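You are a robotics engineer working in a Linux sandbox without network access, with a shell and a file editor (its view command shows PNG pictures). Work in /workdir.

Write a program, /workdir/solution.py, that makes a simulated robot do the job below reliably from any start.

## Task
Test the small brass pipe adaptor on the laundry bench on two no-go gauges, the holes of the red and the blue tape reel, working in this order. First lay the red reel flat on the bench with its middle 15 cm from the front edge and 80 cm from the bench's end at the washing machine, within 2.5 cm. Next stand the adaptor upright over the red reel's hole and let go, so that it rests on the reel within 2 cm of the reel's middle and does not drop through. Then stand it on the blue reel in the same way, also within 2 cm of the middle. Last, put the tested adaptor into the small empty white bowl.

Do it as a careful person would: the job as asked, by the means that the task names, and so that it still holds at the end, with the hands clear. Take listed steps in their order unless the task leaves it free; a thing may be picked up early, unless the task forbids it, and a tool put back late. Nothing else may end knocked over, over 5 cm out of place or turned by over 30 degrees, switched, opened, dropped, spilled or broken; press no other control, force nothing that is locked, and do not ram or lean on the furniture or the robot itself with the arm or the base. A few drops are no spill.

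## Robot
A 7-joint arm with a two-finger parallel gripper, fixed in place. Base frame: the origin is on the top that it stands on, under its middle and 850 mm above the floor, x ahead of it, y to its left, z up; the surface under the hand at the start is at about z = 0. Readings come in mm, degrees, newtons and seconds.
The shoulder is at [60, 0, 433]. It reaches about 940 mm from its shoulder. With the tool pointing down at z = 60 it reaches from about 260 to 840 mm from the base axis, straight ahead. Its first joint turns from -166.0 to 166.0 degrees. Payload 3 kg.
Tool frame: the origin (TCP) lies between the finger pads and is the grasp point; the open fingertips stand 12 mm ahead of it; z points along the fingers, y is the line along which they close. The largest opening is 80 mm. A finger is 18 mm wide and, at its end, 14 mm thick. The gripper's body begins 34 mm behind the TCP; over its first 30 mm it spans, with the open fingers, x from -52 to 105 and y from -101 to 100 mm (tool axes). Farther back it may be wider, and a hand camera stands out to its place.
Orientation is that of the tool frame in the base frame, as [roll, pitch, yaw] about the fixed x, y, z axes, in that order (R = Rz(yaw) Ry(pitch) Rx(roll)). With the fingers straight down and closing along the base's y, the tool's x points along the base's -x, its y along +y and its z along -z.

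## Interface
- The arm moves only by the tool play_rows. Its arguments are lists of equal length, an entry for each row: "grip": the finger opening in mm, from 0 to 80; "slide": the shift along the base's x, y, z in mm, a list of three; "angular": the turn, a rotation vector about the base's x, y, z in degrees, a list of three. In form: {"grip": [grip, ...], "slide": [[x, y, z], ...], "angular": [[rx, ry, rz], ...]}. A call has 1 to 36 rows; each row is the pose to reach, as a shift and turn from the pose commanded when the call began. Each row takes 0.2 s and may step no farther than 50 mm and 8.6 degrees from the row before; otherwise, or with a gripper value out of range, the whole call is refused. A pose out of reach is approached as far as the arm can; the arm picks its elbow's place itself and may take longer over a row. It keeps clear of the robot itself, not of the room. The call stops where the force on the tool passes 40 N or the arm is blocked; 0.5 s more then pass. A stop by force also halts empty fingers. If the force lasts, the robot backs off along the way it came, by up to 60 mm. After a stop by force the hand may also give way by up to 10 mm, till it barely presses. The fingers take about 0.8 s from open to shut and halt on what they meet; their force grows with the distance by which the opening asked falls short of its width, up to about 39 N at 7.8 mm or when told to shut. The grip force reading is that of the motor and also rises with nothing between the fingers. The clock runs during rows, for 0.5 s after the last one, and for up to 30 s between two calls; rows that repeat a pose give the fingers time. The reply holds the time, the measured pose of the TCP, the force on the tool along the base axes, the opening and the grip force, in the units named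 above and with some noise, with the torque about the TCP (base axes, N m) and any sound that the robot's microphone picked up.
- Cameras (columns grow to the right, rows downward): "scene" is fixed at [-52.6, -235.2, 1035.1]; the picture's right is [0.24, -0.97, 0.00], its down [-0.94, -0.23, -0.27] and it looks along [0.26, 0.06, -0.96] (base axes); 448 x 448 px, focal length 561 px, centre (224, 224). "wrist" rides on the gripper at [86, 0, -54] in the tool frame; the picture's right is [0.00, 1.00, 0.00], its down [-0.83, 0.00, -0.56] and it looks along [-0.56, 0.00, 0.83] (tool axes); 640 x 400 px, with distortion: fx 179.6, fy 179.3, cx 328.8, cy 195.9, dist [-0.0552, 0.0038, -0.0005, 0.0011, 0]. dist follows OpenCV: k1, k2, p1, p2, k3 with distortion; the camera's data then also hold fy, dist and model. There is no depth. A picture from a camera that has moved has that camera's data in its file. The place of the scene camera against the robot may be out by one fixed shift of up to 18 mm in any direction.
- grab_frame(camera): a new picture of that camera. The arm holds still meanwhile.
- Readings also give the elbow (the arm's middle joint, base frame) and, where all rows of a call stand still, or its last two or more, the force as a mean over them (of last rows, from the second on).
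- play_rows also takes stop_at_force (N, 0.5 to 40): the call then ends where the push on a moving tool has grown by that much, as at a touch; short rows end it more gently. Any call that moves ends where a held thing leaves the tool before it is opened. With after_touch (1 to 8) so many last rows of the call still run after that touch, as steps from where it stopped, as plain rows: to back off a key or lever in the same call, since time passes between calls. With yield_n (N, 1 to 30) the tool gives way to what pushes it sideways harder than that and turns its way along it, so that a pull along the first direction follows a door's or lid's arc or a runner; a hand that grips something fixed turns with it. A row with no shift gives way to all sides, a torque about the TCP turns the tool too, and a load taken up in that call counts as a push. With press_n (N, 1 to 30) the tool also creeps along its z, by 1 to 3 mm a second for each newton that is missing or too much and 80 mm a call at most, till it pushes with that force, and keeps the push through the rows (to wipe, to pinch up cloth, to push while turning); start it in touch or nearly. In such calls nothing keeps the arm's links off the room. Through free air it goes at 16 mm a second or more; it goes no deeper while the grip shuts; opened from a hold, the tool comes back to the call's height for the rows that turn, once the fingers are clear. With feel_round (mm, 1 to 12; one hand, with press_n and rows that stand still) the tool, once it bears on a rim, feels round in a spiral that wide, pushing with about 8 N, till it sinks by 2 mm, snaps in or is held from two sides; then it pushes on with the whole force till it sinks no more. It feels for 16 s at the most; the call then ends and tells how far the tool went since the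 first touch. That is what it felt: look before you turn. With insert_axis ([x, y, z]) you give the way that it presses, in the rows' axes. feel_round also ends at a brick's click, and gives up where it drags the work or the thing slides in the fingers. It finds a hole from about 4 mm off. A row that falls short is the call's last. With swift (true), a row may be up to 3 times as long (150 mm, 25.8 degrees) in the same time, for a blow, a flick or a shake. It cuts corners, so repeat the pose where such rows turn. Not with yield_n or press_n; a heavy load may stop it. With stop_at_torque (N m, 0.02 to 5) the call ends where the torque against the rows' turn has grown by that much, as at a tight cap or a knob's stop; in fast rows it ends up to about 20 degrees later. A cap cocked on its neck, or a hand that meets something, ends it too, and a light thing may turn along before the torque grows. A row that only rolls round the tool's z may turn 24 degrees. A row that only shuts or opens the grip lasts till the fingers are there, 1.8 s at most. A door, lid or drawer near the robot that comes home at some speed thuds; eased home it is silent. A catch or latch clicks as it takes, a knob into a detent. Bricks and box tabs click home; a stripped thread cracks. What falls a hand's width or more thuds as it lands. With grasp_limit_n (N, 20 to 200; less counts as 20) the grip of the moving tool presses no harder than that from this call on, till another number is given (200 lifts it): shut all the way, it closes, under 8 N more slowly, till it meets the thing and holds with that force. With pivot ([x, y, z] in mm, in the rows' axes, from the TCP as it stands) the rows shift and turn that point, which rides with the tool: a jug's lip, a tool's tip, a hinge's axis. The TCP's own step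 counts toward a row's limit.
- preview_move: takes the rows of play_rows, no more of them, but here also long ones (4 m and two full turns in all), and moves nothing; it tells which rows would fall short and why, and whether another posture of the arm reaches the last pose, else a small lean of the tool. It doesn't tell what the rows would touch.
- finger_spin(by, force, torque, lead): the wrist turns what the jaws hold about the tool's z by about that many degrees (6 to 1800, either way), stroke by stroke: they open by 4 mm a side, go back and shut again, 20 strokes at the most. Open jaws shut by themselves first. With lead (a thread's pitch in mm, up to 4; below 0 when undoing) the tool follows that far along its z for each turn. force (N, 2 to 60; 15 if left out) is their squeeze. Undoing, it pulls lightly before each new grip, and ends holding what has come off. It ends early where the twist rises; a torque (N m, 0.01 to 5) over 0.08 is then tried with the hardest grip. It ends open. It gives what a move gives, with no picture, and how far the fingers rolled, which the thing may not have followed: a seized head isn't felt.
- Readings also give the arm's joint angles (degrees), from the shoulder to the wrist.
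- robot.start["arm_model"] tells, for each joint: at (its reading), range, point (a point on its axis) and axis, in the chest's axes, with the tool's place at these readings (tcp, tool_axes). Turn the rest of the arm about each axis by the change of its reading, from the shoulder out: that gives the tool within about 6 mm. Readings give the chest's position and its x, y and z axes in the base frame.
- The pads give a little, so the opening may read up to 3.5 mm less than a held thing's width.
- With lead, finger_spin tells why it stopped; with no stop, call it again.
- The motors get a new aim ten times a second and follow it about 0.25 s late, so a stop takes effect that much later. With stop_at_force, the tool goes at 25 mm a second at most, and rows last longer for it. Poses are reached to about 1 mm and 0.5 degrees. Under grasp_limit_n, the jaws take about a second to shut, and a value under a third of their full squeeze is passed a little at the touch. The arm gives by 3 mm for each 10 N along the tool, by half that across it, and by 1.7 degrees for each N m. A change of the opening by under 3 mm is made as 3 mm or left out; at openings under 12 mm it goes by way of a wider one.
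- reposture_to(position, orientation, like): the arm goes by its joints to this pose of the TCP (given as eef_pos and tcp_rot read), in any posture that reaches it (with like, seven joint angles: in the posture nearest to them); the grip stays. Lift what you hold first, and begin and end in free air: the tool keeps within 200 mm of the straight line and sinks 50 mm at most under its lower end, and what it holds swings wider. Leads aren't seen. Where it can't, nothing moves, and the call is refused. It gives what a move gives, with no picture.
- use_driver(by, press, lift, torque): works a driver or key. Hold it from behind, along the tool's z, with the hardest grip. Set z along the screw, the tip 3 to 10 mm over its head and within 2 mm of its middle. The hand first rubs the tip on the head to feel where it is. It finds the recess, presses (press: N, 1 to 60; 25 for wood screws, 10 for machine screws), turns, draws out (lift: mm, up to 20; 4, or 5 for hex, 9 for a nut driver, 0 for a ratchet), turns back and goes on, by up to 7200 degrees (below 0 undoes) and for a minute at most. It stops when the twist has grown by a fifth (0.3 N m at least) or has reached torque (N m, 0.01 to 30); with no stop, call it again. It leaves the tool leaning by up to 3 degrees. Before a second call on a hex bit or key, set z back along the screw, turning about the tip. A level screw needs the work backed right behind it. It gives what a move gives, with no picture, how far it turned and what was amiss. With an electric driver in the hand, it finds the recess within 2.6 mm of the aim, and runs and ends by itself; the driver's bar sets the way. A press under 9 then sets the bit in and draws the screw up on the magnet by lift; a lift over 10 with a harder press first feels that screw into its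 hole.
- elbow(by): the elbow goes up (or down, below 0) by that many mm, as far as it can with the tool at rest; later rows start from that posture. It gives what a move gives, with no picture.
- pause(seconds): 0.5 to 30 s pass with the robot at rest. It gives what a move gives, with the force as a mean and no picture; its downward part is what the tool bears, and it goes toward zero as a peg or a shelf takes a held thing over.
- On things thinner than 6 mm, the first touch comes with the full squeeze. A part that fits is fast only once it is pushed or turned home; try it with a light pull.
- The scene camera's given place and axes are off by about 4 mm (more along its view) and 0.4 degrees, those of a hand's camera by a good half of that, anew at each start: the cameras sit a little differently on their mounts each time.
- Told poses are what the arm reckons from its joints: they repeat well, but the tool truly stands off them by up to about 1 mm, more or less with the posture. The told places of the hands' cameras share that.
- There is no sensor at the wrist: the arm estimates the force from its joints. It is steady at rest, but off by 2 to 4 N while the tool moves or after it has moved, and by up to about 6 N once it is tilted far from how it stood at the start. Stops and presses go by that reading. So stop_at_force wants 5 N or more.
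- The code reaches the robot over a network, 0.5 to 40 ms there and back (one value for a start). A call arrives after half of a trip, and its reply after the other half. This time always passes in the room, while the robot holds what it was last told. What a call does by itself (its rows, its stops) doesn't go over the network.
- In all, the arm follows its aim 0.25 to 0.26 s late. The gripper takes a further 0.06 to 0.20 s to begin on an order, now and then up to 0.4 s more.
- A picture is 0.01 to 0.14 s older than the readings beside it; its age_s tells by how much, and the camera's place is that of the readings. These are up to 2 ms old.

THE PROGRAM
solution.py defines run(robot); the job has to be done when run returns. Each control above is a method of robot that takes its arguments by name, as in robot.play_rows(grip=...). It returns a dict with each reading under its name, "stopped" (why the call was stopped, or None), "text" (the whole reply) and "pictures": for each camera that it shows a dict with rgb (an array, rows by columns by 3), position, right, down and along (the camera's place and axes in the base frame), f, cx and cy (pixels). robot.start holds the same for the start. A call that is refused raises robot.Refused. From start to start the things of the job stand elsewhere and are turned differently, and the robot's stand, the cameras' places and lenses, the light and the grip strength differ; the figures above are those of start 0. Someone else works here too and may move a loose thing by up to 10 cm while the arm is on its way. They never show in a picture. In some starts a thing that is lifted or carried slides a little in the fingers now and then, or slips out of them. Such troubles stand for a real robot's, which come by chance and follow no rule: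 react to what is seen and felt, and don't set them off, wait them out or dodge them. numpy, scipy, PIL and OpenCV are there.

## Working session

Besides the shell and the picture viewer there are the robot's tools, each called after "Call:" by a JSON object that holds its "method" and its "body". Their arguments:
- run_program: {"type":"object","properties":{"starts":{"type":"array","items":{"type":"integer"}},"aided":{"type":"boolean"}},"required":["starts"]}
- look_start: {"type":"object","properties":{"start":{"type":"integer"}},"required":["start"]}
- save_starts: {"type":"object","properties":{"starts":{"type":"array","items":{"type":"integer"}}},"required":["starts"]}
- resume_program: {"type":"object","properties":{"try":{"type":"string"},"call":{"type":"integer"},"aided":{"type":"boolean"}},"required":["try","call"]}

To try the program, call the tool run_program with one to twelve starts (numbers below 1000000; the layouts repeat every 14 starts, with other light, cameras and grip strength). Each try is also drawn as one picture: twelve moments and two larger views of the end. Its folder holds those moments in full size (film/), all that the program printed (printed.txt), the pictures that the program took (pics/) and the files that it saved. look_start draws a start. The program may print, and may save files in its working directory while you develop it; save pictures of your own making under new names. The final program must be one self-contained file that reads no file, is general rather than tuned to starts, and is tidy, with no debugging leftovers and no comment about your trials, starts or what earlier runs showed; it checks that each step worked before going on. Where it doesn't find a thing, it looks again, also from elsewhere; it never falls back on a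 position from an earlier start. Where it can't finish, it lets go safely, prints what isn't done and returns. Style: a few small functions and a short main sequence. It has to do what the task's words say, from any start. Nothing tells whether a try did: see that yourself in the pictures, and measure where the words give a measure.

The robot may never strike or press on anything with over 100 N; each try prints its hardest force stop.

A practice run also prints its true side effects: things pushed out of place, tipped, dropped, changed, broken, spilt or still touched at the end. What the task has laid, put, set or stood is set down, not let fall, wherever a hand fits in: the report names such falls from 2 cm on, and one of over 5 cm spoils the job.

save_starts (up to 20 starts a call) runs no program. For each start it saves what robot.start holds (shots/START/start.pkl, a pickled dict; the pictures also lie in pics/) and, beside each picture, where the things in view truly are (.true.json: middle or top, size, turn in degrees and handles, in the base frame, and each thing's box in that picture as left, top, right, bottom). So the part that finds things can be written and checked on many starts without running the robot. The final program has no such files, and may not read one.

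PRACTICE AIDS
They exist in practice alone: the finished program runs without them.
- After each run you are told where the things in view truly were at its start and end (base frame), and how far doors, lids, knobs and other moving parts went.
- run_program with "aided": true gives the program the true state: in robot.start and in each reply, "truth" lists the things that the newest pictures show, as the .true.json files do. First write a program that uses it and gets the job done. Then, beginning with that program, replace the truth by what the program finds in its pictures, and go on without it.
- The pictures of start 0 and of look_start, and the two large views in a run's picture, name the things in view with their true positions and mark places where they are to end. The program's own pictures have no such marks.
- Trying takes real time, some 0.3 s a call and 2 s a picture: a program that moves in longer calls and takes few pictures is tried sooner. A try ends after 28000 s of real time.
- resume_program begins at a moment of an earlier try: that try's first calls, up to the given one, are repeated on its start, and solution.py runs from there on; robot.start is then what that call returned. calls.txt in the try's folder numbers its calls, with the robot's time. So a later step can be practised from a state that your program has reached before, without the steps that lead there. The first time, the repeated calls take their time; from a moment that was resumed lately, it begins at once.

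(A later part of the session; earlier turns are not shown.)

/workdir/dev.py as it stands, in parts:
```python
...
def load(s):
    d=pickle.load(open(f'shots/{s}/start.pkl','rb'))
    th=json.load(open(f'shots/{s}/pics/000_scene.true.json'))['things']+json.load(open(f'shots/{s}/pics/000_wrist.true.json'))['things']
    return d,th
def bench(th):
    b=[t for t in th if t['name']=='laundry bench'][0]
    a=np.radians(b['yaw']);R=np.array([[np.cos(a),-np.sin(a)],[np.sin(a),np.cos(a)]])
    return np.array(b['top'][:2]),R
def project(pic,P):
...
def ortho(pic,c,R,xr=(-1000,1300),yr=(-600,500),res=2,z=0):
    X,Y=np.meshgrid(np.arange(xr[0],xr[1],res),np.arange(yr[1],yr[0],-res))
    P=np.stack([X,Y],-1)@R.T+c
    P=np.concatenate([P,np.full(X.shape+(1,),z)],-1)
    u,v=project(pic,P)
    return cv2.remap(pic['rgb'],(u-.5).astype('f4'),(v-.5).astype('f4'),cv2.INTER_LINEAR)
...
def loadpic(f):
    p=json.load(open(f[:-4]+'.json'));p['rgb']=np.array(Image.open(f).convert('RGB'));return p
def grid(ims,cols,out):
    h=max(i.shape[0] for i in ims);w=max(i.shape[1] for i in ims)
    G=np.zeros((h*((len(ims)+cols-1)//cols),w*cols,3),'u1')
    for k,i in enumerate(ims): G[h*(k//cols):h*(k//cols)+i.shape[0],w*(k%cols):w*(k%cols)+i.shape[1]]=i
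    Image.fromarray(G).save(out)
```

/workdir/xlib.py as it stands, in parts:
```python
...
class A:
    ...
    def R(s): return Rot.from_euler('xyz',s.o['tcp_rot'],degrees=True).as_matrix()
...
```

View /workdir/pics/a.png

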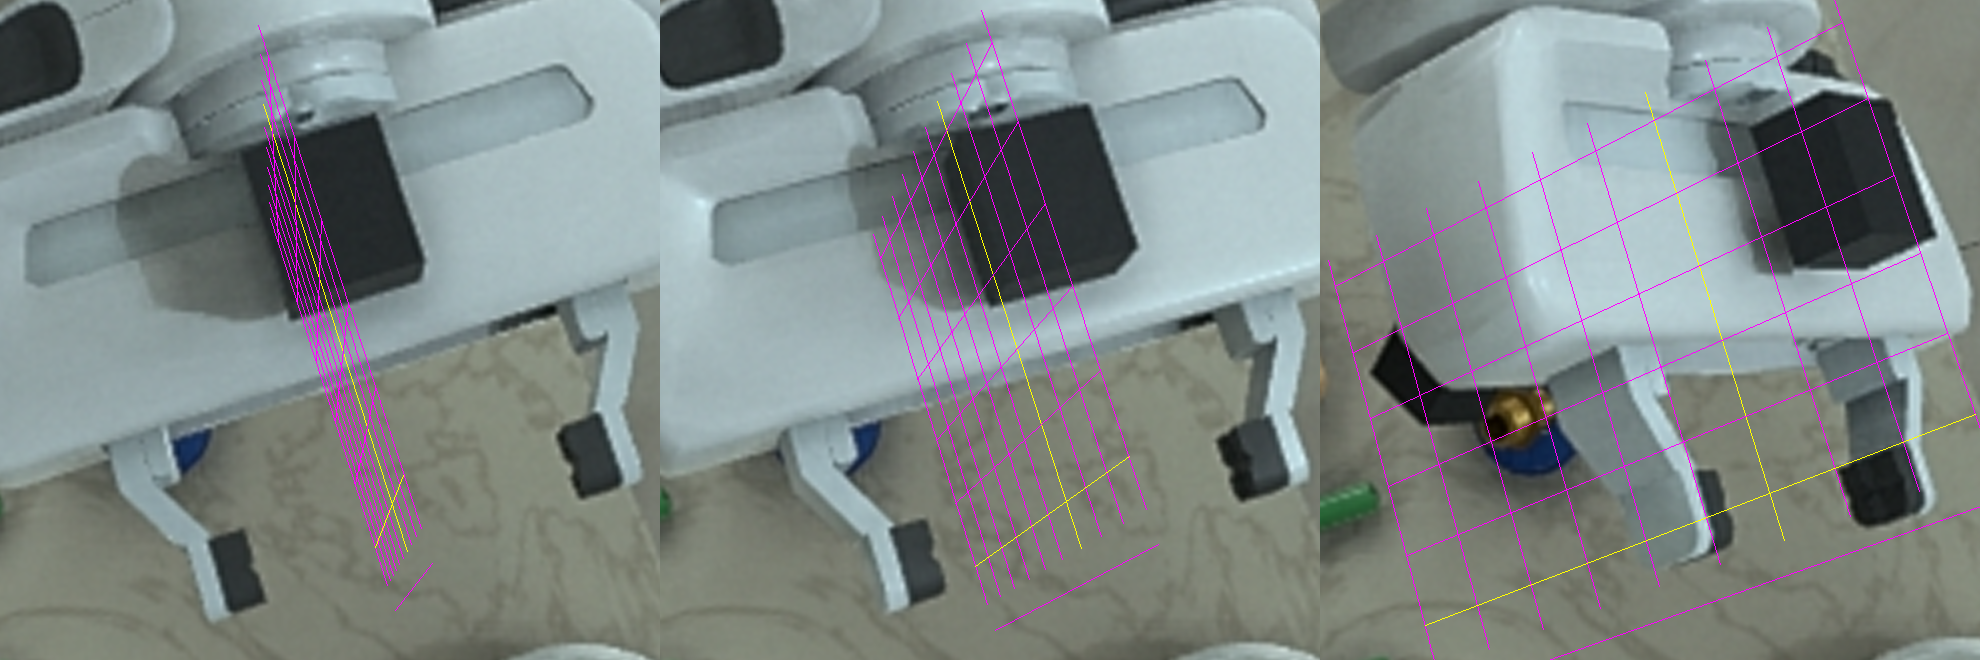

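```bash
cd /workdir; python3 -c "
from dev import *
ims=[]
for pic in [load(0)[0]['pictures']['scene'],load(14)[0]['pictures']['scene'],loadpic('runs/006_start0/pics/014_wrist.png'),load(15)[0]['pictures']['scene']]:
    o=ortho(pic,np.zeros(2),np.eye(2),xr=(-250,250),yr=(-300,200),res=1,z=100).copy()
    for x in range(0,500,50): o[:,x][::3]=(255,0,255);o[x][::3]=(255,0,255)
    cv2.circle(o,(250,200),4,(0,255,0),-1);cv2.circle(o,(371,400),67,(0,255,0),1)
    ims.append(o)
for f,c in [('runs/003_start2/pics/012_wrist.png',(509,604)),('runs/003_start2/pics/005_wrist.png',(509,604)),('runs/006_start0/pics/012_wrist.png',(121,-200)),('runs/006_start0/pics/014_wrist.png',(121,-200))]:
    pic=loadpic(f);k=4;im=cv2.resize(pic['rgb'],None,fx=k,fy=k,interpolation=cv2.INTER_CUBIC)
    t=np.linspace(0,6.283,60)
    for r,z,col in [(67,64,(255,0,0)),(59,65,(255,255,0)),(45,0,(0,255,0)),(40,7,(0,255,255))]:
        u,v=project(pic,np.c_[c[0]+r*np.cos(t),c[1]+r*np.sin(t),0*t+z])
        for a,b in zip(u,v): cv2.circle(im,(int(a*k),int(b*k)),1,col,-1)
    u,v=project(pic,np.array([[*c,40.]]));u,v=int(u[0]*k),int(v[0]*k)
    ims.append(im[max(0,v-250):v+250,max(0,u-250):u+250])
grid(ims,4,'pics/a.png')
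"
```

```text
(no output)
```

View /workdir/pics/a.png

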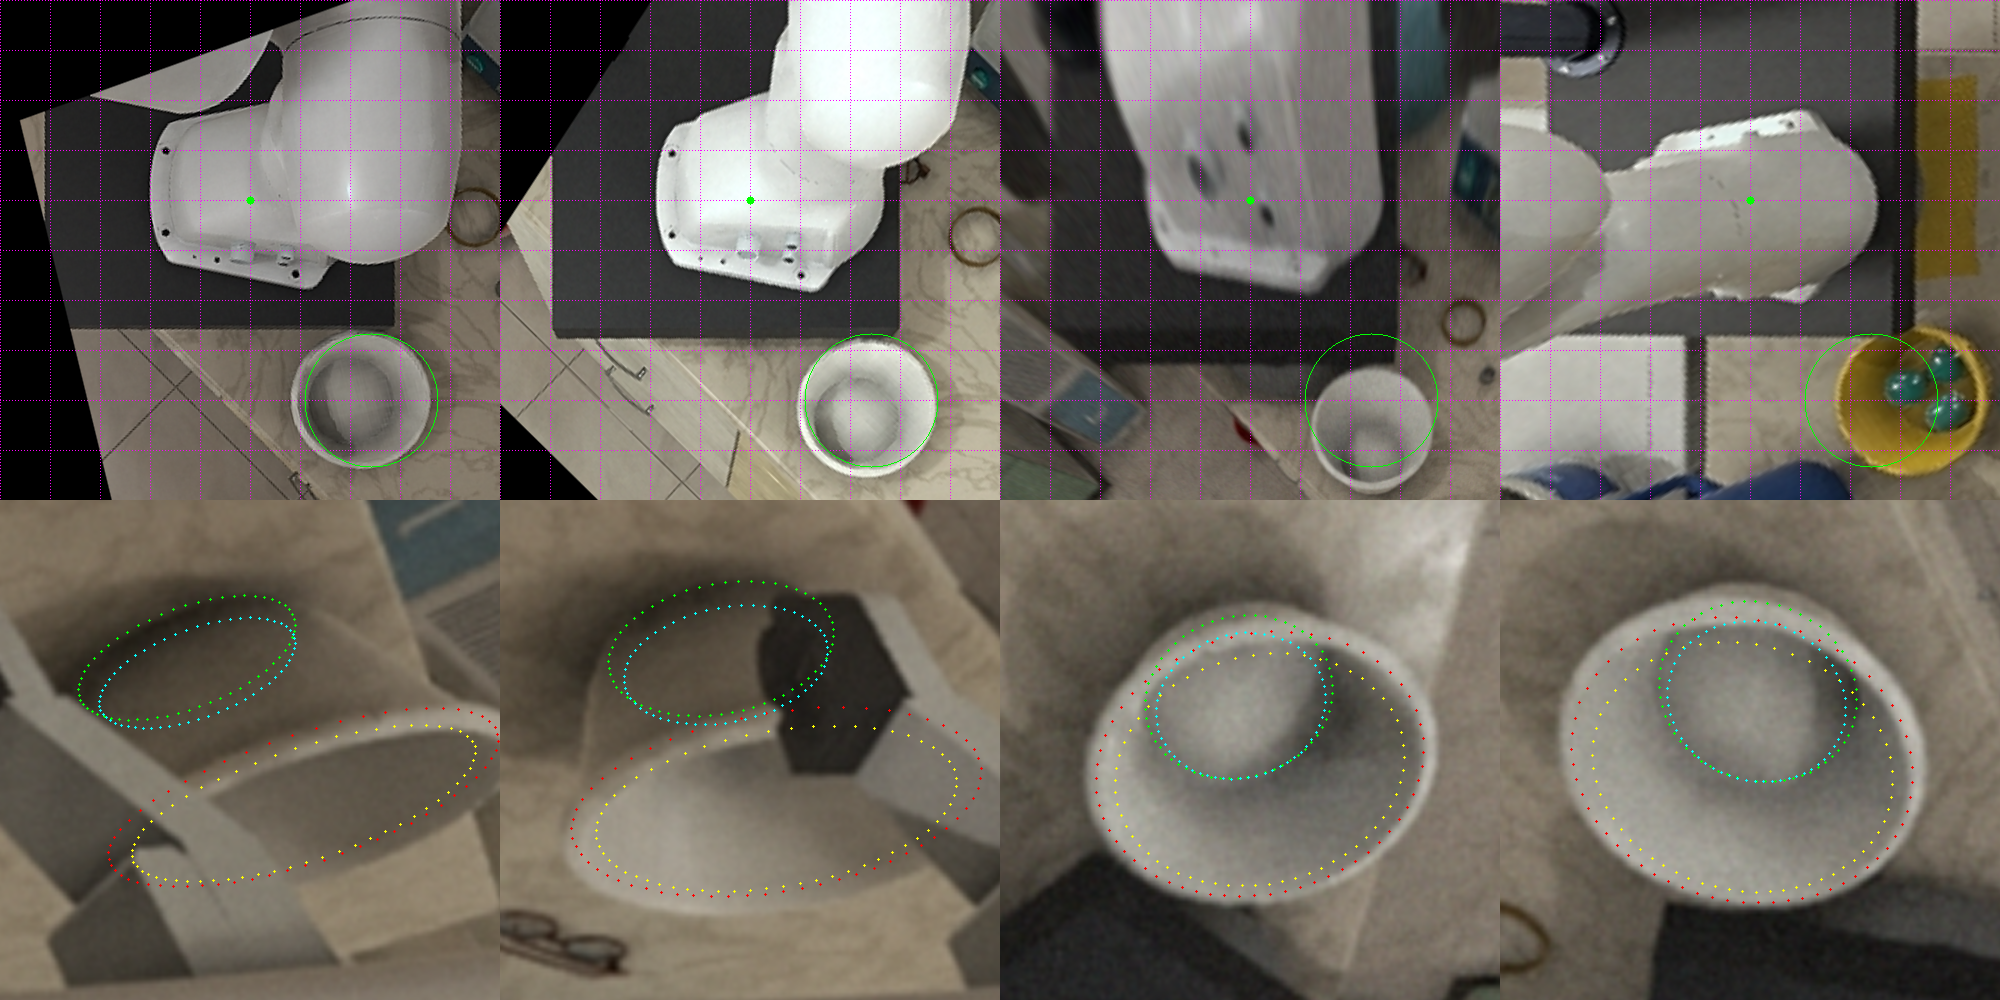

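Call:
{"method": "save_starts", "body": {"starts": [20,21,22,23,24,25,26,27,28,29,30,31,32,33,34,35,36,37,38,39]}}

```text
shots/20: start.pkl, pics/000_scene.true.json, pics/000_wrist.true.json
shots/21: start.pkl, pics/000_scene.true.json, pics/000_wrist.true.json
shots/22: start.pkl, pics/000_scene.true.json, pics/000_wrist.true.json
shots/23: start.pkl, pics/000_scene.true.json, pics/000_wrist.true.json
shots/24: start.pkl, pics/000_scene.true.json, pics/000_wrist.true.json
shots/25: start.pkl, pics/000_scene.true.json, pics/000_wrist.true.json
shots/26: start.pkl, pics/000_scene.true.json, pics/000_wrist.true.json
shots/27: start.pkl, pics/000_scene.true.json, pics/000_wrist.true.json
shots/28: start.pkl, pics/000_scene.true.json, pics/000_wrist.true.json
shots/29: start.pkl, pics/000_scene.true.json, pics/000_wrist.true.json
shots/30: start.pkl, pics/000_scene.true.json, pics/000_wrist.true.json
shots/31: start.pkl, pics/000_scene.true.json, pics/000_wrist.true.json
shots/32: start.pkl, pics/000_scene.true.json, pics/000_wrist.true.json
shots/33: start.pkl, pics/000_scene.true.json, pics/000_wrist.true.json
shots/34: start.pkl, pics/000_scene.true.json, pics/000_wrist.true.json
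shots/35: start.pkl, pics/000_scene.true.json, pics/000_wrist.true.json
shots/36: start.pkl, pics/000_scene.true.json, pics/000_wrist.true.json
shots/37: start.pkl, pics/000_scene.true.json, pics/000_wrist.true.json
shots/38: start.pkl, pics/000_scene.true.json, pics/000_wrist.true.json
shots/39: start.pkl, pics/000_scene.true.json, pics/000_wrist.true.json
```

```bash
cd /workdir; cat > t1.py <<'E'
from dev import *
np.set_printoptions(precision=2,suppress=True,linewidth=200)
for s in range(0,40,3):
    d,th=load(s);c,R=bench(th)
    for cam in ('scene','wrist'):
        pic=d['pictures'][cam]
        o=ortho(pic,c,R,xr=(-150,350),yr=(-420,-320),res=4).astype(float)
        ok=o.sum(-1)>0
        if ok.mean()<.5: continue
        L=np.log(o+4);L[~ok]=np.nan
        cy=(R.T@(pic['position'][:2]-c))[1]
        g=np.nanmedian(L[...,1],1);b=np.nanmedian(L[...,2]-L[...,1],1);r=np.nanmedian(L[...,0]-L[...,1],1)
        print(s,cam,round(cy),'L',((g-g[:5].mean())*100).round().astype(int)[6:22],'B',((b-b[:5].mean())*100).round().astype(int)[8:22:2],'R',((r-r[:5].mean())*100).round().astype(int)[8:22:3])
print('y of L cols',-320-4*np.arange(6,22))
E
python3 t1.py 2>/dev/null
cat > t2.py <<'E'
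from dev import *
np.set_printoptions(precision=2,suppress=True,linewidth=200)
def col(pic,c,R,p,z,rad):
    o=ortho(pic,c,R,xr=(p[0]-rad,p[0]+rad),yr=(p[1]-rad,p[1]+rad),res=1,z=z).reshape(-1,3).astype(float)
    return o
for s in (0,2,3,5,6,7,15,22,31):
    d,th=load(s);c,R=bench(th)
    for cam in ('scene','wrist'):
        pic=d['pictures'][cam]
        bg=col(pic,c,R,(0,-220),0,130);bg=np.median(bg[bg.sum(1)>0],0)
        out=[]
        fit=[t for t in th if 'fitting' in t['name']][0];reels=[t for t in th if 'reel' in t['name']][:2]
        for n,p,z,rad in [('fit',R.T@(np.array(fit['centre'][:2])-c),20,9),('r0',R.T@(np.array(reels[0]['centre'][:2])-c)+[18,0],15,3),('r1',R.T@(np.array(reels[1]['centre'][:2])-c)+[18,0],15,3),('brush',(124,-55),30,8),('soap',(235,-49),30,8),('ybowl',(515,-50),10,4)]:
            o=np.log((np.median(col(pic,c,R,p,z,rad),0)+6)/(bg+6))
            out.append(f'{n} {o[1]:.1f} r{o[0]-o[1]:.2f} b{o[2]-o[1]:.2f}')
        print(s,cam,bg,' | '.join(out))
E
python3 t2.py 2>/dev/null
```

```text
0 scene -423 L [  1   1   1   1   1   0   2   2  14 -33 -26 -25 -25 -24 -21 -46] B [0 0 0 2 2 2 3] R [ 0  0 -2  1  1]
0 wrist -133 L [  0  -1   0   0  -1   1  -1  -9 -11 -11 -10 -10 -10  -9  -9  -9] B [0 0 1 3 3 3 3] R [0 0 1 1 1]
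3 scene -248 L [ 2  1  3  4  4  4  7 -2 -7 -6 -6 -6 -6 -5 -5 -5] B [0 0 1 3 3 3 3] R [-1 -1  0  0  0]
3 wrist -92 L [  2   4   4   5   5   2 -13 -17 -16 -16 -16 -15 -15 -15 -17 -21] B [2 1 0 0 0 1 1] R [-1  0  2  2  2]
6 scene 44 L [ 1  1  2  2  2  5  0 -6 -5 -5 -5 -5 -5 -5 -5 -4] B [0 0 2 3 3 3 3] R [ 0 -1  0  0  0]
6 wrist -389 L [  0   1   2   2   3   9   4 -18 -18 -16 -22 -14 -13 -12 -11 -10] B [0 0 1 3 2 3 3] R [ 0 -1  0  0  0]
9 scene -80 L [ 1  1  2  2  2  2  8 -2 -3 -2 -2 -3 -3 -3 -3 -3] B [0 0 2 3 4 3 4] R [-1 -1  0  0  0]
9 wrist -337 L [  1   1   2   2   2   8   2 -11 -11 -12 -13 -14 -15 -15 -15 -13] B [0 0 2 3 3 3 3] R [ 0 -1  1  1  1]
12 scene -344 L [  1   1   1   1   1   1   1  10 -18 -16 -15 -16 -15 -14 -12 -11] B [0 0 0 0 3 3 4] R [0 0 1 0 0]
12 wrist -218 L [  1   2   3   4   5  -1 -18 -21 -16 -16 -15 -16 -15 -16 -15 -14] B [1 1 2 2 2 2 2] R [-1  0  2  2  2]
15 scene -364 L [  3   4   3   4   8  -8 -41 -19 -18 -18 -17 -17 -15 -13  -9  -6] B [ 0  2 -1  2  2  3  3] R [0 1 2 2 1]
15 wrist 76 L [  2   2   2   1   0   0 -10 -17 -17 -16 -17 -16 -16 -15 -16 -15] B [0 0 1 1 1 1 1] R [0 0 2 2 1]
18 scene -393 L [  1   2   3   4   3   3  11 -13 -16 -15 -16 -22 -15 -13 -13 -12] B [0 0 2 3 3 3 3] R [ 0 -1  1  1  1]
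18 wrist -525 L [ 2  2  4  4  3  4 11 -1 -3 -1  1  2  0 -1 -1 -1] B [ 0  0  2 -1 -8 -8 -7] R [ 0 -1  0  1  1]
21 scene -269 L [ 0  2  2  2  4  2  2 10 -2 -1 -2 -1 -2 -2 -2 -1] B [0 0 0 2 4 3 3] R [0 0 0 0 0]
21 wrist -236 L [  4   4   5   7   7   7   6  -9 -13  -9  -9  -8  -9  -7  -7  -6] B [1 1 2 3 3 3 3] R [-2 -2  1  1  1]
24 scene -112 L [2 2 2 3 5 4 4 8 1 0 1 1 1 2 2 1] B [0 0 0 2 4 4 4] R [-1 -1 -1 -1 -1]
24 wrist -386 L [  3   3   4   5   6   9  11  -5 -16 -14 -19 -12 -11 -10  -9  -9] B [0 0 2 3 3 3 3] R [-1 -1  1  1  1]
27 scene -362 L [  1   1   2   7 -23 -21 -15 -15 -15 -14 -13 -12 -10  -8  -6  -4] B [0 0 3 2 2 3 3] R [0 1 1 0 0]
27 wrist -579 L [ 1  2  3  3  3  6  4 -6 -7 -6 -4 -3 -4 -2 -2 -2] B [  0   0   1  -3  -8 -10  -9] R [0 0 1 2 2]
30 scene -360 L [  2   4   4   2   4  14 -10  -9 -10 -10 -10  -8  -8  -7  -7  -7] B [0 0 1 3 3 3 3] R [ 0 -1  1  1  0]
30 wrist -48 L [  0   0   0   1   1   2  -6 -14 -15 -23 -17 -16 -15 -15 -15 -15] B [0 0 0 1 1 1 1] R [0 0 1 2 2]
33 scene -413 L [  1   2   2   3   3  10 -24 -20 -20 -20 -19 -16 -44 -16 -16 -15] B [0 0 0 3 3 0 2] R [ 0 -1  0  0  0]
36 scene -388 L [  0   0  -1   0   1   0  -1   1   4 -31 -27 -47 -22 -25 -23 -22] B [0 0 0 2 2 3 2] R [0 0 0 2 2]
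39 scene -521 L [ 3  4  5  7  8  7 11  2 -1 -2 -8 -6 -4 -5 -6 -7] B [ 0  0  1 -3 -6 -5 -5] R [-1 -1  0  1  1]
39 wrist -559 L [  2   2   3   3   5   7  -4 -10 -10  -7  -6  -7  -6  -5  -6  -6] B [ 0  0  0 -2 -8 -9 -9] R [-1 -1  1  2  2]
y of L cols [-344 -348 -352 -356 -360 -364 -368 -372 -376 -380 -384 -388 -392 -396 -400 -404]
0 scene [127. 117. 101.] fit -0.7 r0.23 b-0.61 | r0 -1.2 r1.12 b0.14 | r1 -0.7 r-0.65 b0.70 | brush -0.2 r0.21 b-0.23 | soap -0.2 r-0.08 b-0.31 | ybowl -3.0 r-0.08 b0.14
0 wrist [130. 121. 105.] fit 0.4 r-0.09 b0.13 | r0 -0.4 r-0.04 b0.06 | r1 -0.4 r-0.14 b0.26 | brush -0.2 r0.20 b-0.21 | soap 0.3 r-0.07 b0.12 | ybowl -3.1 r-0.07 b0.13
2 scene [117. 120. 107.] fit -0.7 r0.17 b-0.48 | r0 -1.3 r1.22 b0.14 | r1 -0.7 r-0.64 b0.68 | brush -0.0 r0.19 b-0.22 | soap -0.1 r-0.09 b-0.30 | ybowl -0.9 r-0.54 b-0.07
2 wrist [129. 114.  93.] fit -0.3 r0.18 b-0.49 | r0 -1.3 r1.21 b0.09 | r1 -0.8 r-0.63 b0.69 | brush -0.1 r0.20 b-0.23 | soap -0.2 r-0.10 b-0.37 | ybowl -0.8 r0.07 b-0.46
3 scene [129. 121. 104.] fit -0.4 r0.16 b-0.37 | r0 -1.3 r1.02 b0.08 | r1 -0.8 r-0.46 b0.63 | brush -0.2 r0.21 b-0.23 | soap -0.2 r-0.10 b-0.33 | ybowl -0.8 r-0.08 b0.11
3 wrist [144. 136. 115.] fit -0.6 r0.20 b-0.63 | r0 -0.5 r0.48 b0.13 | r1 -0.6 r-0.33 b0.53 | brush -0.2 r0.21 b-0.25 | soap -0.3 r-0.09 b-0.34 | ybowl -3.2 r-0.05 b0.16
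5 scene [149. 137. 112.] fit -0.6 r0.15 b-0.42 | r0 -1.2 r1.11 b0.12 | r1 -0.7 r-0.58 b0.64 | brush -0.0 r0.18 b-0.23 | soap -0.1 r-0.10 b-0.32 | ybowl -0.4 r-0.08 b0.10
5 wrist [145. 140. 119.] fit -0.5 r0.21 b-0.53 | r0 -1.0 r0.96 b0.12 | r1 -0.8 r-0.57 b0.68 | brush -0.1 r0.20 b-0.25 | soap -0.2 r-0.07 b-0.34 | ybowl -3.2 r-0.03 b0.16
6 scene [130. 114.  97.] fit -0.4 r0.10 b-0.31 | r0 -1.4 r0.74 b0.05 | r1 -0.7 r-0.44 b0.49 | brush -0.2 r0.21 b-0.25 | soap -0.1 r-0.11 b-0.34 | ybowl -0.9 r-0.51 b-0.18
6 wrist [117. 105.  91.] fit -0.7 r0.20 b-0.64 | r0 -1.3 r1.22 b0.10 | r1 -0.8 r-0.76 b0.70 | brush -0.2 r0.20 b-0.24 | soap -0.1 r-0.12 b-0.36 | ybowl -0.6 r0.12 b-0.86
7 scene [144. 130. 113.] fit -0.4 r0.17 b-0.44 | r0 -1.2 r0.77 b0.08 | r1 -0.8 r-0.31 b0.54 | brush 0.4 r-0.06 b0.12 | soap 0.3 r-0.07 b0.12 | ybowl -1.4 r-0.29 b-0.29
7 wrist [161. 149. 129.] fit -0.8 r0.25 b-0.67 | r0 -1.3 r1.15 b0.14 | r1 -0.8 r-0.64 b0.67 | brush -0.2 r0.22 b-0.25 | soap -0.3 r-0.08 b-0.32 | ybowl -3.3 r-0.07 b0.14
15 scene [134. 124. 104.] fit -0.2 r0.06 b-0.26 | r0 -1.2 r1.06 b0.06 | r1 -0.8 r-0.66 b0.64 | brush -0.0 r0.18 b-0.23 | soap -0.1 r-0.11 b-0.35 | ybowl -0.6 r0.02 b-0.51
15 wrist [152. 146. 125.] fit -1.5 r-0.01 b0.02 | r0 -0.4 r0.34 b0.13 | r1 -0.5 r-0.23 b0.44 | brush -0.1 r0.19 b-0.22 | soap -0.2 r-0.08 b-0.29 | ybowl -0.4 r-0.71 b0.03
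22 scene [137. 128. 105.] fit -0.5 r0.06 b-0.07 | r0 -2.1 r0.31 b-0.05 | r1 -1.7 r-0.02 b0.15 | brush -0.2 r0.22 b-0.22 | soap -0.2 r-0.09 b-0.33 | ybowl -3.1 r-0.07 b0.19
22 wrist [140. 131. 113.] fit -0.4 r0.18 b-0.45 | r0 -1.3 r1.13 b0.09 | r1 -0.8 r-0.64 b0.65 | brush -1.1 r-0.06 b0.12 | soap 0.2 r-0.08 b0.11 | ybowl -0.4 r0.14 b-0.83
31 scene [131. 118.  99.] fit -0.6 r0.19 b-0.50 | r0 -1.2 r1.21 b0.14 | r1 -0.8 r-0.73 b0.71 | brush 0.2 r-0.04 b0.03 | soap -0.8 r-0.07 b0.11 | ybowl -3.0 r-0.10 b0.17
31 wrist [124. 110.  92.] fit -0.8 r0.21 b-0.64 | r0 -1.2 r1.17 b0.14 | r1 -0.8 r-0.68 b0.70 | brush -0.1 r0.20 b-0.24 | soap -0.2 r-0.08 b-0.35 | ybowl -3.0 r-0.11 b0.17
```

```bash
cd /workdir; cat > mot.py <<'E'
import numpy as np, cv2, pickle
from scipy.spatial.transform import Rotation
SHOULDER = np.array([60.0, 0.0, 433.0])
def tool_axes(heading, tilt):
    return Rotation.from_euler("ZY", [heading, tilt + 180], degrees=True)
def azimuth(v): return np.degrees(np.arctan2(v[1], v[0]))
def posture(pos, heading, tilt):
    az = azimuth(pos - SHOULDER)
    lean = -tilt * np.cos(np.radians(heading - az))
    c, s = np.cos(np.radians(lean)), np.sin(np.radians(lean))
    out = np.hypot(*(pos - SHOULDER)[:2]) - 88 * c - 207 * s
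    up = pos[2] - SHOULDER[2] - 88 * s + 207 * c
    span = np.hypot(out, up)
    if not 214 < span < 719: return None
    elbow = np.degrees(np.arccos((326.6**2 + 392.8**2 - span**2) / (2 * 326.6 * 392.8)))
    shoulder = np.degrees(np.arccos((326.6**2 + span**2 - 392.8**2) / (2 * 326.6 * span)))
    q2, q4 = np.degrees(np.arctan2(out, up)) - shoulder - 14.6, 206.8 - elbow
    return [az, q2, 0, q4, 0, 180 - q2 - q4 - lean, az - heading],span
class Arm:
    def __init__(s, robot):
        s.robot, s.state, s.grip = robot, robot.start, 80
        s.pos = np.array(s.state['eef_pos'])
    def log(s,n): print(n,s.pos.round(1),round(s.heading),round(s.tilt),'->',s.state['eef_pos'],s.state['tcp_rot'],s.state['joint angles'],s.state['stopped'],(posture(s.pos,s.heading,s.tilt) or [0,0])[1])
    def swing(s,pos,heading,tilt=0):
        pos=np.array(pos,float)
        s.state=s.robot.reposture_to(position=pos.tolist(),orientation=tool_axes(heading,tilt).as_euler('xyz',degrees=True).tolist(),like=[float(q) for q in posture(pos,heading,tilt)[0]])
        s.pos,s.heading,s.tilt=pos,heading,tilt;s.log('swing')
    def glide(s,pos,heading=None,tilt=None,step=30,preview=False,**k):
        pos=np.array(pos,float);heading=s.heading if heading is None else heading;tilt=s.tilt if tilt is None else tilt
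        n=int(np.ceil(max(1,np.linalg.norm(pos-s.pos)/step,np.hypot(heading-s.heading,tilt-s.tilt)/8)))
        t=np.arange(1,n+1)/n
        turns=[(tool_axes(s.heading+f*(heading-s.heading),s.tilt+f*(tilt-s.tilt))*tool_axes(s.heading,s.tilt).inv()).as_rotvec(degrees=True).tolist() for f in t]
        if preview: print(s.robot.preview_move(grip=[s.grip]*n,slide=np.outer(t,pos-s.pos).tolist(),angular=turns));return
        s.state=s.robot.play_rows(grip=[s.grip]*n,slide=np.outer(t,pos-s.pos).tolist(),angular=turns,**k)
        s.pos,s.heading,s.tilt=pos,heading,tilt;s.log('glide')
        if s.state['stopped'] or np.linalg.norm(pos-s.state['eef_pos'])>3: s.pos=np.array(s.state['eef_pos'])
    def jaws(s,g): s.grip=g;s.glide(s.pos);print('width',s.state['width'])
E
cat mot.py > solution.py; cat >> solution.py <<'E'
def run(robot):
    a=Arm(robot);T=robot.start['truth']
    fit=np.array([t['centre'] for t in T if 'fitting' in t['name']][0],float)
    bowl=np.array([t['centre'] for t in T if 'small bowl' in t['name']][0],float)
    def tr():
        o=robot.grab_frame(camera='wrist');print('   TRUTH',[ (t['name'][-7:],t['centre'],t['yaw'],t['tilt']) for t in o['truth'] if 'fitting' in t['name'] or 'bowl' in t['name']])
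    az=azimuth(fit-SHOULDER)
    a.swing([*fit[:2],200],az)
    a.glide([*fit[:2],120],az+170)
    a.glide([*fit[:2],36]);a.jaws(0);a.glide([*fit[:2],76])
    az=azimuth(bowl-SHOULDER);u=np.array([np.cos(np.radians(az)),np.sin(np.radians(az)),0]);d=np.hypot(*(bowl-SHOULDER)[:2])
    P=lambda r,z:SHOULDER*[1,1,0]+u*r+[0,0,z]
    if d>800:
        a.glide(P(d-130,125),az+180,10);tr()
        a.glide(P(d-35,125),az+180,25);tr()
        a.glide(P(d-22,110),az+180,35);tr()
        a.glide(P(d-10,70),preview=True)
        a.glide(P(d-22,80),step=5,stop_at_force=5);tr()
        a.glide(P(d-24,58),step=3,stop_at_force=5);tr()
        a.jaws(28);tr()
        a.glide(P(d-22,110));tr()
    else:
        a.glide(P(d+150,125),90,0);tr()
        a.glide(P(d,135)+[0,20,0],90,-10);tr()
        a.glide(P(d,40),preview=True)
        a.glide(P(d,110));tr()
        a.glide(P(d,38),step=4,stop_at_force=5);tr()
        a.jaws(32);tr()
        a.glide(P(d,130));tr()
E
```

```text
(no output)
```

Call:
{"method": "run_program", "body": {"starts": [0,1], "aided": true}}

```text
start 0: the program ran to its end; ended at 25 s after 18 calls; force stops 0; side effects: none; picture: runs/008_start0/film.png
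truly, at the start (base frame, mm): thread tape reel middle [366.0, -402.0, 8.0], turned -129.0 degrees; laundry bench top [442.0, -131.0, 0.0], turned -45.0 degrees; brass pipe fitting middle [387.0, -472.0, 17.0], turned -46.0 degrees; thread tape reel middle [363.0, -292.0, 8.0], turned 136.0 degrees; small bowl middle [121.0, -200.0, 33.0], turned 87.0 degrees; ultrasonic bath lid middle [345.0, 161.0, 136.0], turned to -0.0 degrees (shut 0.0, open 105.0)
truly, at the end (base frame, mm): thread tape reel middle [366.0, -402.0, 8.0], turned -129.0 degrees; laundry bench top [442.0, -131.0, 0.0], turned -45.0 degrees; brass pipe fitting middle [120.0, -194.0, 21.0], turned -72.0 degrees; thread tape reel middle [363.0, -292.0, 8.0], turned 136.0 degrees; small bowl middle [121.0, -200.0, 33.0], turned 87.0 degrees; finger ring middle [290.0, -78.0, 4.0], turned -45.0 degrees; bangle middle [255.0, 0.0, 4.0], turned -45.0 degrees; rechargeable battery middle [375.0, -128.0, 7.0], turned -45.0 degrees; rechargeable battery middle [421.0, -195.0, 7.0], turned -45.0 degrees; reading glasses middle [145.0, 103.0, 8.0], turned -41.0 degrees; stain brush middle [491.0, -258.0, 17.0], turned -37.0 degrees; ultrasonic start button middle [248.0, 157.0, 33.0], slid to -0.0 (shut 0.0, open 3.0); left charger spring contact middle [497.0, -77.0, 23.0], slid to -0.0 (shut 0.0, open 4.0); right charger spring contact middle [531.0, -111.0, 23.0], slid to -0.0 (shut 0.0, open 4.0); ultrasonic bath middle [346.0, 163.0, 66.0], turned -45.0 degrees
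truly, parts that move: ultrasonic bath lid turns from 0 (shut) to 105 (open) degrees: -0 at the start, -0 to -0 on the way, -0 at the end; top mending drawer slides from 0 (shut) to 430 (open) mm: 0 at the start, 0 to 0 on the way, 0 at the end; right arm of the reading glasses turns from 0 (shut) to 92 (open) degrees: -0 at the start, -0 to -0 on the way, -0 at the end; left arm of the reading glasses turns from 0 (shut) to 92 (open) degrees: -0 at the start, -0 to -0 on the way, -0 at the end; ultrasonic start button slides from 0 (shut) to 3 (open) mm: -0 at the start, -0 to -0 on the way, -0 at the end; left charger spring contact slides from 0 (shut) to 4 (open) mm: -0 at the start, -0 to -0 on the way, -0 at the end; right charger spring contact slides from 0 (shut) to 4 (open) mm: -0 at the start, -0 to -0 on the way, -0 at the end
: -45.0, 'tilt': 0, 'foot_top_z': [0.0, 8.0]}, {'name': 'rechargeable battery', 'centre': [375.0, -128.0, 7.0], 'size': [14.0, 14.0, 50.0], 'yaw': -45.0, 'tilt': 90, 'foot_top_z': [-3.0, 17.0]}, {'name': 'rechargeable battery', 'centre': [421.0, -195.0, 7.0], 'size': [14.0, 14.0, 50.0], 'yaw': -45.0, 'tilt': 90, 'foot_top_z': [-3.0, 17.0]}, {'name': 'stain brush', 'centre': [491.0, -258.0, 17.0], 'size': [95.0, 36.0, 34.0], 'yaw': -37.0, 'tilt': 0, 'foot_top_z': [0.0, 34.0]}, {'name': 'ultrasonic start button', 'centre': [248.0, 157.0, 33.0], 'handles': [[245.0, 155.0, 33.0]], 'moves': 'slides', 'axis': [0.71, 0.71, 0.0], 'now': -0.0, 'shut_open': [0.0, 3.0]}, {'name': 'left charger spring contact', 'centre': [497.0, -77.0, 23.0], 'moves': 'slides', 'axis': [-0.71, -0.71, 0.0], 'now': -0.0, 'shut_open': [0.0, 4.0]}, {'name': 'ultrasonic bath lid', 'centre': [345.0, 161.0, 136.0], 'handles': [[289.0, 105.0, 136.0]], 'moves': 'turns', 'axis':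 [-0.71, 0.71, 0.0], 'pivot': [396.0, 212.0, 137.0], 'now': -0.0, 'shut_open': [0.0, 105.0]}, {'name': 'right charger spring contact', 'centre': [531.0, -111.0, 23.0], 'moves': 'slides', 'axis': [-0.71, -0.71, 0.0], 'now': -0.0, 'shut_open': [0.0, 4.0]}, {'name': 'ultrasonic bath', 'centre': [346.0, 163.0, 66.0], 'size': [200.0, 140.0, 132.0], 'yaw': -45.0, 'tilt': 0, 'foot_top_z': [0.0, 132.0]}], 'pictures': {}}
glide [ 121. -200.  110.] 90 -10 -> [120.8, -200.4, 109.7] [179.7, 8.2, -90.1] [-83.2, 16.2, 23.9, 174.1, 57.4, -3.1, -206.9] None 0
   TRUTH [('fitting', [121.0, -199.0, 91.0], -71.0, 8), ('ll bowl', [121.0, -200.0, 33.0], 87.0, 0)]
glide [ 121. -200.   38.] 90 -10 -> [120.7, -200.6, 41.0] [179.7, 8.2, -90.0] [-90.0, 38.8, 19.4, 169.1, 29.6, -20.7, -191.0] stopped in row 18: the force on the tool changed by as much as was asked; the commanded pose now lies on the row's line, as far along as the tool got 235.85084882160456
   TRUTH [('fitting', [121.0, -199.0, 22.0], -71.0, 8), ('ll bowl', [121.0, -200.0, 33.0], 87.0, 0)]
glide [ 120.7 -200.6   41. ] 90 -10 -> [120.7, -200.3, 40.8] [179.7, 8.3, -90.0] [-90.0, 38.9, 19.4, 169.1, 29.6, -20.6, -191.0] None 233.95640205189054
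width 32.3
   TRUTH [('fitting', [120.0, -194.0, 21.0], -72.0, 0), ('ll bowl', [121.0, -200.0, 33.0], 87.0, 0)]
glide [ 121. -200.  130.] 90 -10 -> [121.6, -200.3, 113.3] [179.7, 8.5, -90.1] [-76.7, 14.4, 18.8, 173.9, 60.1, -0.4, -208.2] None 0
   TRUTH [('fitting', [120.0, -194.0, 21.0], -72.0, 0), ('ll bowl', [121.0, -200.0, 33.0], 87.0, 0)]

start 1: the program ran to its end; ended at 21 s after 20 calls; force stops 0; side effects: none; picture: runs/008_start1/film.png
truly, at the start (base frame, mm): thread tape reel middle [505.0, 33.0, 8.0], turned -79.0 degrees; laundry bench top [645.0, -220.0, 0.0], turned 180.0 degrees; brass pipe fitting middle [803.0, -22.0, 17.0], turned -125.0 degrees; thread tape reel middle [600.0, -60.0, 8.0], turned 180.0 degrees; small bowl middle [942.0, 54.0, 33.0], turned 41.0 degrees
truly, at the end (base frame, mm): laundry bench top [645.0, -220.0, 0.0], turned 180.0 degrees; brass pipe fitting middle [917.0, 37.0, 17.0], turned -99.0 degrees; thread tape reel middle [600.0, -60.0, 8.0], turned 180.0 degrees; small bowl middle [941.0, 54.0, 33.0], turned 40.0 degrees; bangle middle [870.0, -180.0, 4.0], turned 180.0 degrees; finger ring middle [790.0, -150.0, 4.0], turned 180.0 degrees; reading glasses middle [1020.0, -175.0, 8.0], turned -176.0 degrees; right arm of the reading glasses middle [1020.0, -181.0, 15.0], turned to -0.0 degrees (shut 0.0, open 92.0); left arm of the reading glasses middle [1020.0, -181.0, 9.0], turned to -0.0 degrees (shut 0.0, open 92.0); rechargeable battery middle [694.0, -175.0, 7.0], turned 180.0 degrees; ultrasonic start button middle [986.0, -287.0, 33.0], slid to -0.0 (shut 0.0, open 3.0); rechargeable battery middle [614.0, -160.0, 7.0], turned 180.0 degrees; ultrasonic bath lid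 middle [920.0, -358.0, 136.0], turned to -0.0 degrees (shut 0.0, open 105.0); ultrasonic bath middle [920.0, -360.0, 66.0], turned 180.0 degrees
truly, parts that move: right arm of the reading glasses turns from 0 (shut) to 92 (open) degrees: -0 at the start, -0 to -0 on the way, -0 at the end; left arm of the reading glasses turns from 0 (shut) to 92 (open) degrees: -0 at the start, -0 to -0 on the way, -0 at the end; ultrasonic bath lid turns from 0 (shut) to 105 (open) degrees: -0 at the start, -0 to -0 on the way, -0 at the end; ultrasonic start button slides from 0 (shut) to 3 (open) mm: -0 at the start, -0 to -0 on the way, -0 at the end; top mending drawer slides from 0 (shut) to 430 (open) mm: 0 at the start, 0 to 0 on the way, 0 at the end; left charger spring contact slides from 0 (shut) to 4 (open) mm: -0 at the start, -0 to -0 on the way, -0 at the end; right charger spring contact slides from 0 (shut) to 4 (open) mm: -0 at the start, -0 to -0 on the way, -0 at the end
ntre': [790.0, -150.0, 4.0], 'size': [22.0, 22.0, 8.0], 'yaw': 180.0, 'tilt': 0, 'foot_top_z': [0.0, 8.0]}, {'name': 'reading glasses', 'centre': [1020.0, -175.0, 8.0], 'size': [128.0, 40.0, 16.0], 'yaw': -176.0, 'tilt': 0, 'foot_top_z': [0.0, 17.0]}, {'name': 'right arm of the reading glasses', 'centre': [1020.0, -181.0, 15.0], 'moves': 'turns', 'axis': [0.07, -1.0, 0.0], 'pivot': [961.0, -188.0, 15.0], 'now': -0.0, 'shut_open': [0.0, 92.0]}, {'name': 'left arm of the reading glasses', 'centre': [1020.0, -181.0, 9.0], 'moves': 'turns', 'axis': [-0.07, 1.0, 0.0], 'pivot': [1080.0, -179.0, 9.0], 'now': -0.0, 'shut_open': [0.0, 92.0]}, {'name': 'rechargeable battery', 'centre': [694.0, -175.0, 7.0], 'size': [14.0, 14.0, 50.0], 'yaw': 180.0, 'tilt': 90, 'foot_top_z': [-3.0, 17.0]}, {'name': 'ultrasonic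 start button', 'centre': [986.0, -287.0, 33.0], 'handles': [[986.0, -283.0, 33.0]], 'moves': 'slides', 'axis': [0.0, -1.0, 0.0], 'now': -0.0, 'shut_open': [0.0, 3.0]}, {'name': 'rechargeable battery', 'centre': [614.0, -160.0, 7.0], 'size': [14.0, 14.0, 50.0], 'yaw': 180.0, 'tilt': 90, 'foot_top_z': [-3.0, 17.0]}, {'name': 'ultrasonic bath lid', 'centre': [920.0, -358.0, 136.0], 'handles': [[920.0, -278.0, 136.0]], 'moves': 'turns', 'axis': [1.0, 0.0, 0.0], 'pivot': [920.0, -430.0, 137.0], 'now': -0.0, 'shut_open': [0.0, 105.0]}, {'name': 'ultrasonic bath', 'centre': [920.0, -360.0, 66.0], 'size': [200.0, 140.0, 132.0], 'yaw': 180.0, 'tilt': 0, 'foot_top_z': [0.0, 132.0]}], 'pictures': {}}
glide [920.   52.7  80. ] 184 35 -> [920.1, 52.2, 80.2] [-179.7, -34.9, 3.4] [-7.9, 87.9, 22.7, 41.8, -40.2, 19.7, -163.0] None 710.4468272158135
   TRUTH [('fitting', [931.0, 53.0, 65.0], -106.0, 35), ('ll bowl', [942.0, 54.0, 33.0], 41.0, 0)]
glide [918.   52.5  58. ] 184 35 -> [917.6, 52.1, 57.6] [-179.7, -34.9, 3.4] [-6.3, 93.7, 23.7, 34.3, -38.5, 20.9, -166.1] None 716.1224770889299
   TRUTH [('fitting', [928.0, 53.0, 42.0], -106.0, 35), ('ll bowl', [942.0, 54.0, 33.0], 41.0, 0)]
glide [918.   52.5  58. ] 184 35 -> [917.6, 52.2, 57.6] [-179.7, -34.9, 3.4] [-6.3, 93.7, 23.7, 34.3, -38.5, 20.9, -166.1] None 716.1224770889299
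width 28.5
   TRUTH [('fitting', [916.0, 37.0, 17.0], -98.0, 91), ('ll bowl', [941.0, 54.0, 33.0], 40.0, 0)]
glide [920.   52.7 110. ] 184 35 -> [919.4, 52.3, 109.9] [-179.8, -34.9, 3.4] [-9.4, 81.2, 21.8, 50.0, -41.5, 18.7, -159.9] None 701.1419821314024
   TRUTH [('fitting', [917.0, 37.0, 17.0], -99.0, 90), ('ll bowl', [941.0, 54.0, 33.0], 40.0, 0)]
```

```bash
cd /workdir; cat runs/007_start*/printed.txt | cut -c1-420 | head -24
```

```text
cat: 'runs/007_start*/printed.txt': No such file or directory
```

```bash
cd /workdir; grep -hE "^(glide|swing)" runs/008_start*/printed.txt | cut -c1-150; grep -h "^{'stopped" runs/008_start*/printed.txt | cut -c1-520
```

```text
swing [ 387. -472.  200.] -55 0 -> [387.0, -472.2, 199.5] [-179.8, -0.2, 124.5] [-53.1, 25.1, -2.2, 121.9, 1.4, 33.1, -0.7] None 486.9010906097317
glide [ 387. -472.  120.] 115 0 -> [386.7, -471.8, 120.2] [-179.8, 0.0, -65.2] [-83.6, 40.0, 26.0, 118.0, -34.5, 29.5, -147.0] None 497.62704110301934
glide [ 387. -472.   36.] 115 0 -> [387.6, -472.5, 36.6] [-179.8, 0.0, -65.4] [-77.9, 51.3, 19.1, 111.7, -39.3, 23.5, -143.4] None 522.0121378253059
glide [ 387. -472.   36.] 115 0 -> [386.9, -471.5, 35.8] [-179.8, 0.0, -65.4] [-77.8, 51.3, 19.0, 111.9, -39.4, 23.2, -143.2] None 522.0121378253059
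glide [ 387. -472.   76.] 115 0 -> [387.1, -472.0, 76.2] [-179.8, 0.0, -65.4] [-80.3, 45.8, 22.1, 115.1, -37.2, 26.1, -144.9] None 508.8188990563795
glide [ 164.8 -343.5  125. ] 90 0 -> [164.3, -343.0, 125.0] [-179.8, 0.1, -89.9] [-95.7, 18.3, 12.8, 157.9, -40.9, 5.8, -132.9] None 289.2989168894896
glide [ 121. -180.  135.] 90 -10 -> [129.2, -207.9, 132.8] [179.8, 8.3, -90.0] [-15.2, 10.1, -37.8, 173.7, 65.8, 12.1, -208.9] None 0
glide [ 121. -200.  110.] 90 -10 -> [120.8, -200.4, 109.7] [179.7, 8.2, -90.1] [-83.2, 16.2, 23.9, 174.1, 57.4, -3.1, -206.9] None 0
glide [ 121. -200.   38.] 90 -10 -> [120.7, -200.6, 41.0] [179.7, 8.2, -90.0] [-90.0, 38.8, 19.4, 169.1, 29.6, -20.7, -191.0] stopped in row 18: the f
glide [ 120.7 -200.6   41. ] 90 -10 -> [120.7, -200.3, 40.8] [179.7, 8.3, -90.0] [-90.0, 38.9, 19.4, 169.1, 29.6, -20.6, -191.0] None 233.956402051890
glide [ 121. -200.  130.] 90 -10 -> [121.6, -200.3, 113.3] [179.7, 8.5, -90.1] [-76.7, 14.4, 18.8, 173.9, 60.1, -0.4, -208.2] None 0
swing [803. -22. 200.] -2 0 -> [802.7, -22.6, 199.7] [-179.9, -0.1, 178.3] [-1.0, 50.9, -1.0, 75.4, 0.9, 53.7, -0.4] None 655.8412065419083
glide [803. -22. 120.] 168 0 -> [803.1, -21.6, 120.3] [179.8, 0.1, -11.4] [-19.8, 63.7, 26.4, 70.9, -30.5, 52.3, -156.2] None 663.8431201709828
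glide [803. -22.  36.] 168 0 -> [803.8, -22.1, 37.4] [179.8, 0.0, -11.7] [-17.0, 74.6, 23.8, 62.3, -31.3, 48.9, -156.9] None 682.3134823512913
glide [803. -22.  36.] 168 0 -> [803.3, -22.2, 35.9] [179.9, 0.1, -11.6] [-17.0, 74.8, 23.8, 62.3, -31.3, 48.9, -156.9] None 682.3134823512913
glide [803. -22.  76.] 168 0 -> [803.3, -21.8, 75.4] [179.8, 0.1, -11.7] [-18.4, 69.2, 24.8, 67.0, -30.9, 50.2, -156.4] None 672.2735218631966
glide [812.2  46.1 125. ] 184 10 -> [811.8, 46.0, 124.3] [179.8, -9.9, 3.7] [-17.5, 61.3, 27.0, 78.7, -37.2, 38.5, -160.7] None 642.2445998013071
glide [907.1  51.9 125. ] 184 25 -> [907.1, 52.4, 125.2] [-179.8, -24.9, 3.6] [-10.7, 77.2, 25.8, 51.8, -38.2, 32.0, -164.6] None 699.3987333661839
glide [920.   52.7 110. ] 184 35 -> [920.1, 52.3, 109.7] [-179.7, -35.0, 3.3] [-9.4, 81.4, 22.0, 49.6, -41.5, 18.8, -160.1] None 701.1419821314024
glide [920.   52.7  80. ] 184 35 -> [920.1, 52.2, 80.2] [-179.7, -34.9, 3.4] [-7.9, 87.9, 22.7, 41.8, -40.2, 19.7, -163.0] None 710.4468272158135
glide [918.   52.5  58. ] 184 35 -> [917.6, 52.1, 57.6] [-179.7, -34.9, 3.4] [-6.3, 93.7, 23.7, 34.3, -38.5, 20.9, -166.1] None 716.1224770889299
glide [918.   52.5  58. ] 184 35 -> [917.6, 52.2, 57.6] [-179.7, -34.9, 3.4] [-6.3, 93.7, 23.7, 34.3, -38.5, 20.9, -166.1] None 716.1224770889299
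glide [920.   52.7 110. ] 184 35 -> [919.4, 52.3, 109.9] [-179.8, -34.9, 3.4] [-9.4, 81.2, 21.8, 50.0, -41.5, 18.7, -159.9] None 701.1419821314024
{'stopped': None, 'text': 'would fall short: row 1 (row 1: joint 4, 7 at its end (1 is at the shoulder); short by 19.0 mm and 0.0 degrees; another posture of the arm reaches the last pose)', 'would fall short': 'row 1 (row 1: joint 4, 7 at its end (1 is at the shoulder); short by 19.0 mm and 0.0 degrees; another posture of the arm reaches the last pose)', 'truth': [{'name': 'thread tape reel', 'centre': [366.0, -402.0, 8.0], 'size': [54.0, 54.0, 15.0], 'yaw': -129.0, 'tilt': 0, 'foot_top_z': [0.0, 15.0]}, {'name': 
{'stopped': None, 'text': 'would fall short: row 2 (row 2: the arm is stretched; short by 11.0 mm and 0.0 degrees; no clear posture reaches the last pose from here)', 'would fall short': 'row 2 (row 2: the arm is stretched; short by 11.0 mm and 0.0 degrees; no clear posture reaches the last pose from here)', 'truth': [{'name': 'thread tape reel', 'centre': [505.0, 33.0, 8.0], 'size': [54.0, 54.0, 15.0], 'yaw': -79.0, 'tilt': 0, 'foot_top_z': [0.0, 15.0]}, {'name': 'laundry bench', 'top': [645.0, -220.0, 0.0], 'size
```

```bash
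cd /workdir; sed -i 's/def log(s,n): print/def log(s,n): 0 and print/' mot.py; cat mot.py > solution.py; cat >> solution.py <<'E'
def unit(a): return np.array([np.cos(np.radians(a)),np.sin(np.radians(a)),0])
def run(robot):
    a=Arm(robot);T=robot.start['truth'];S=[]
    g=lambda n:[np.array(t['centre'],float)*[1,1,0] for t in T if n in t['name']]
    fit,bowl,reels=g('fitting')[0],g('small bowl')[0],g('reel')
    b=[t for t in T if t['name']=='laundry bench'][0];c=np.array(b['top']);yaw=b['yaw']
    def shot(n):
        o=robot.grab_frame(camera='wrist');S.append((n,o['pictures']['wrist'],o['truth']))
    S.append(('scene',robot.start['pictures']['scene'],T));S.append(('start',robot.start['pictures']['wrist'],T))
    m=np.mean(reels,0);az=azimuth(m-SHOULDER);up=np.array([0,0,1.])
    fix=lambda h,p:azimuth(p-SHOULDER)-((azimuth(p-SHOULDER)-h+225)%360-225)
    a.swing(m+300*up,az);shot('A1')
    a.glide(m+150*unit(az)+230*up);shot('A2')
    ex,ey=unit(yaw),unit(yaw+90)
    cands=[c+ey*-110+ex*((m-c)@ex+s)+390*up for s in range(-200,200,20)]
    p=[p for p in cands if 380<np.hypot(*p[:2])<720][-1]
    a.swing(p,fix(yaw,p),-10);shot('B')
    for n,p in (('red',reels[0]),('blue',reels[1]),('fit',fit)):
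        h=azimuth(p-SHOULDER)+(0 if n=='red' else 170)
        a.swing(p+170*up,h);a.glide(p+120*up);shot(n)
    a.glide(p+80*up+50*unit(h+90));shot('fit2');a.glide(p+170*up)
    az=azimuth(bowl-SHOULDER);d=np.hypot(*(bowl-SHOULDER)[:2])
    r=np.clip(d-40,290,850);t=np.interp(r,[780,850],[0,20])
    a.swing(SHOULDER*[1,1,0]+r*unit(az)+170*up,az+180,t);a.glide(a.pos-35*up);shot('bowl')
    pickle.dump(S,open('S.pkl','wb'))
E
```

```text
(no output)
```

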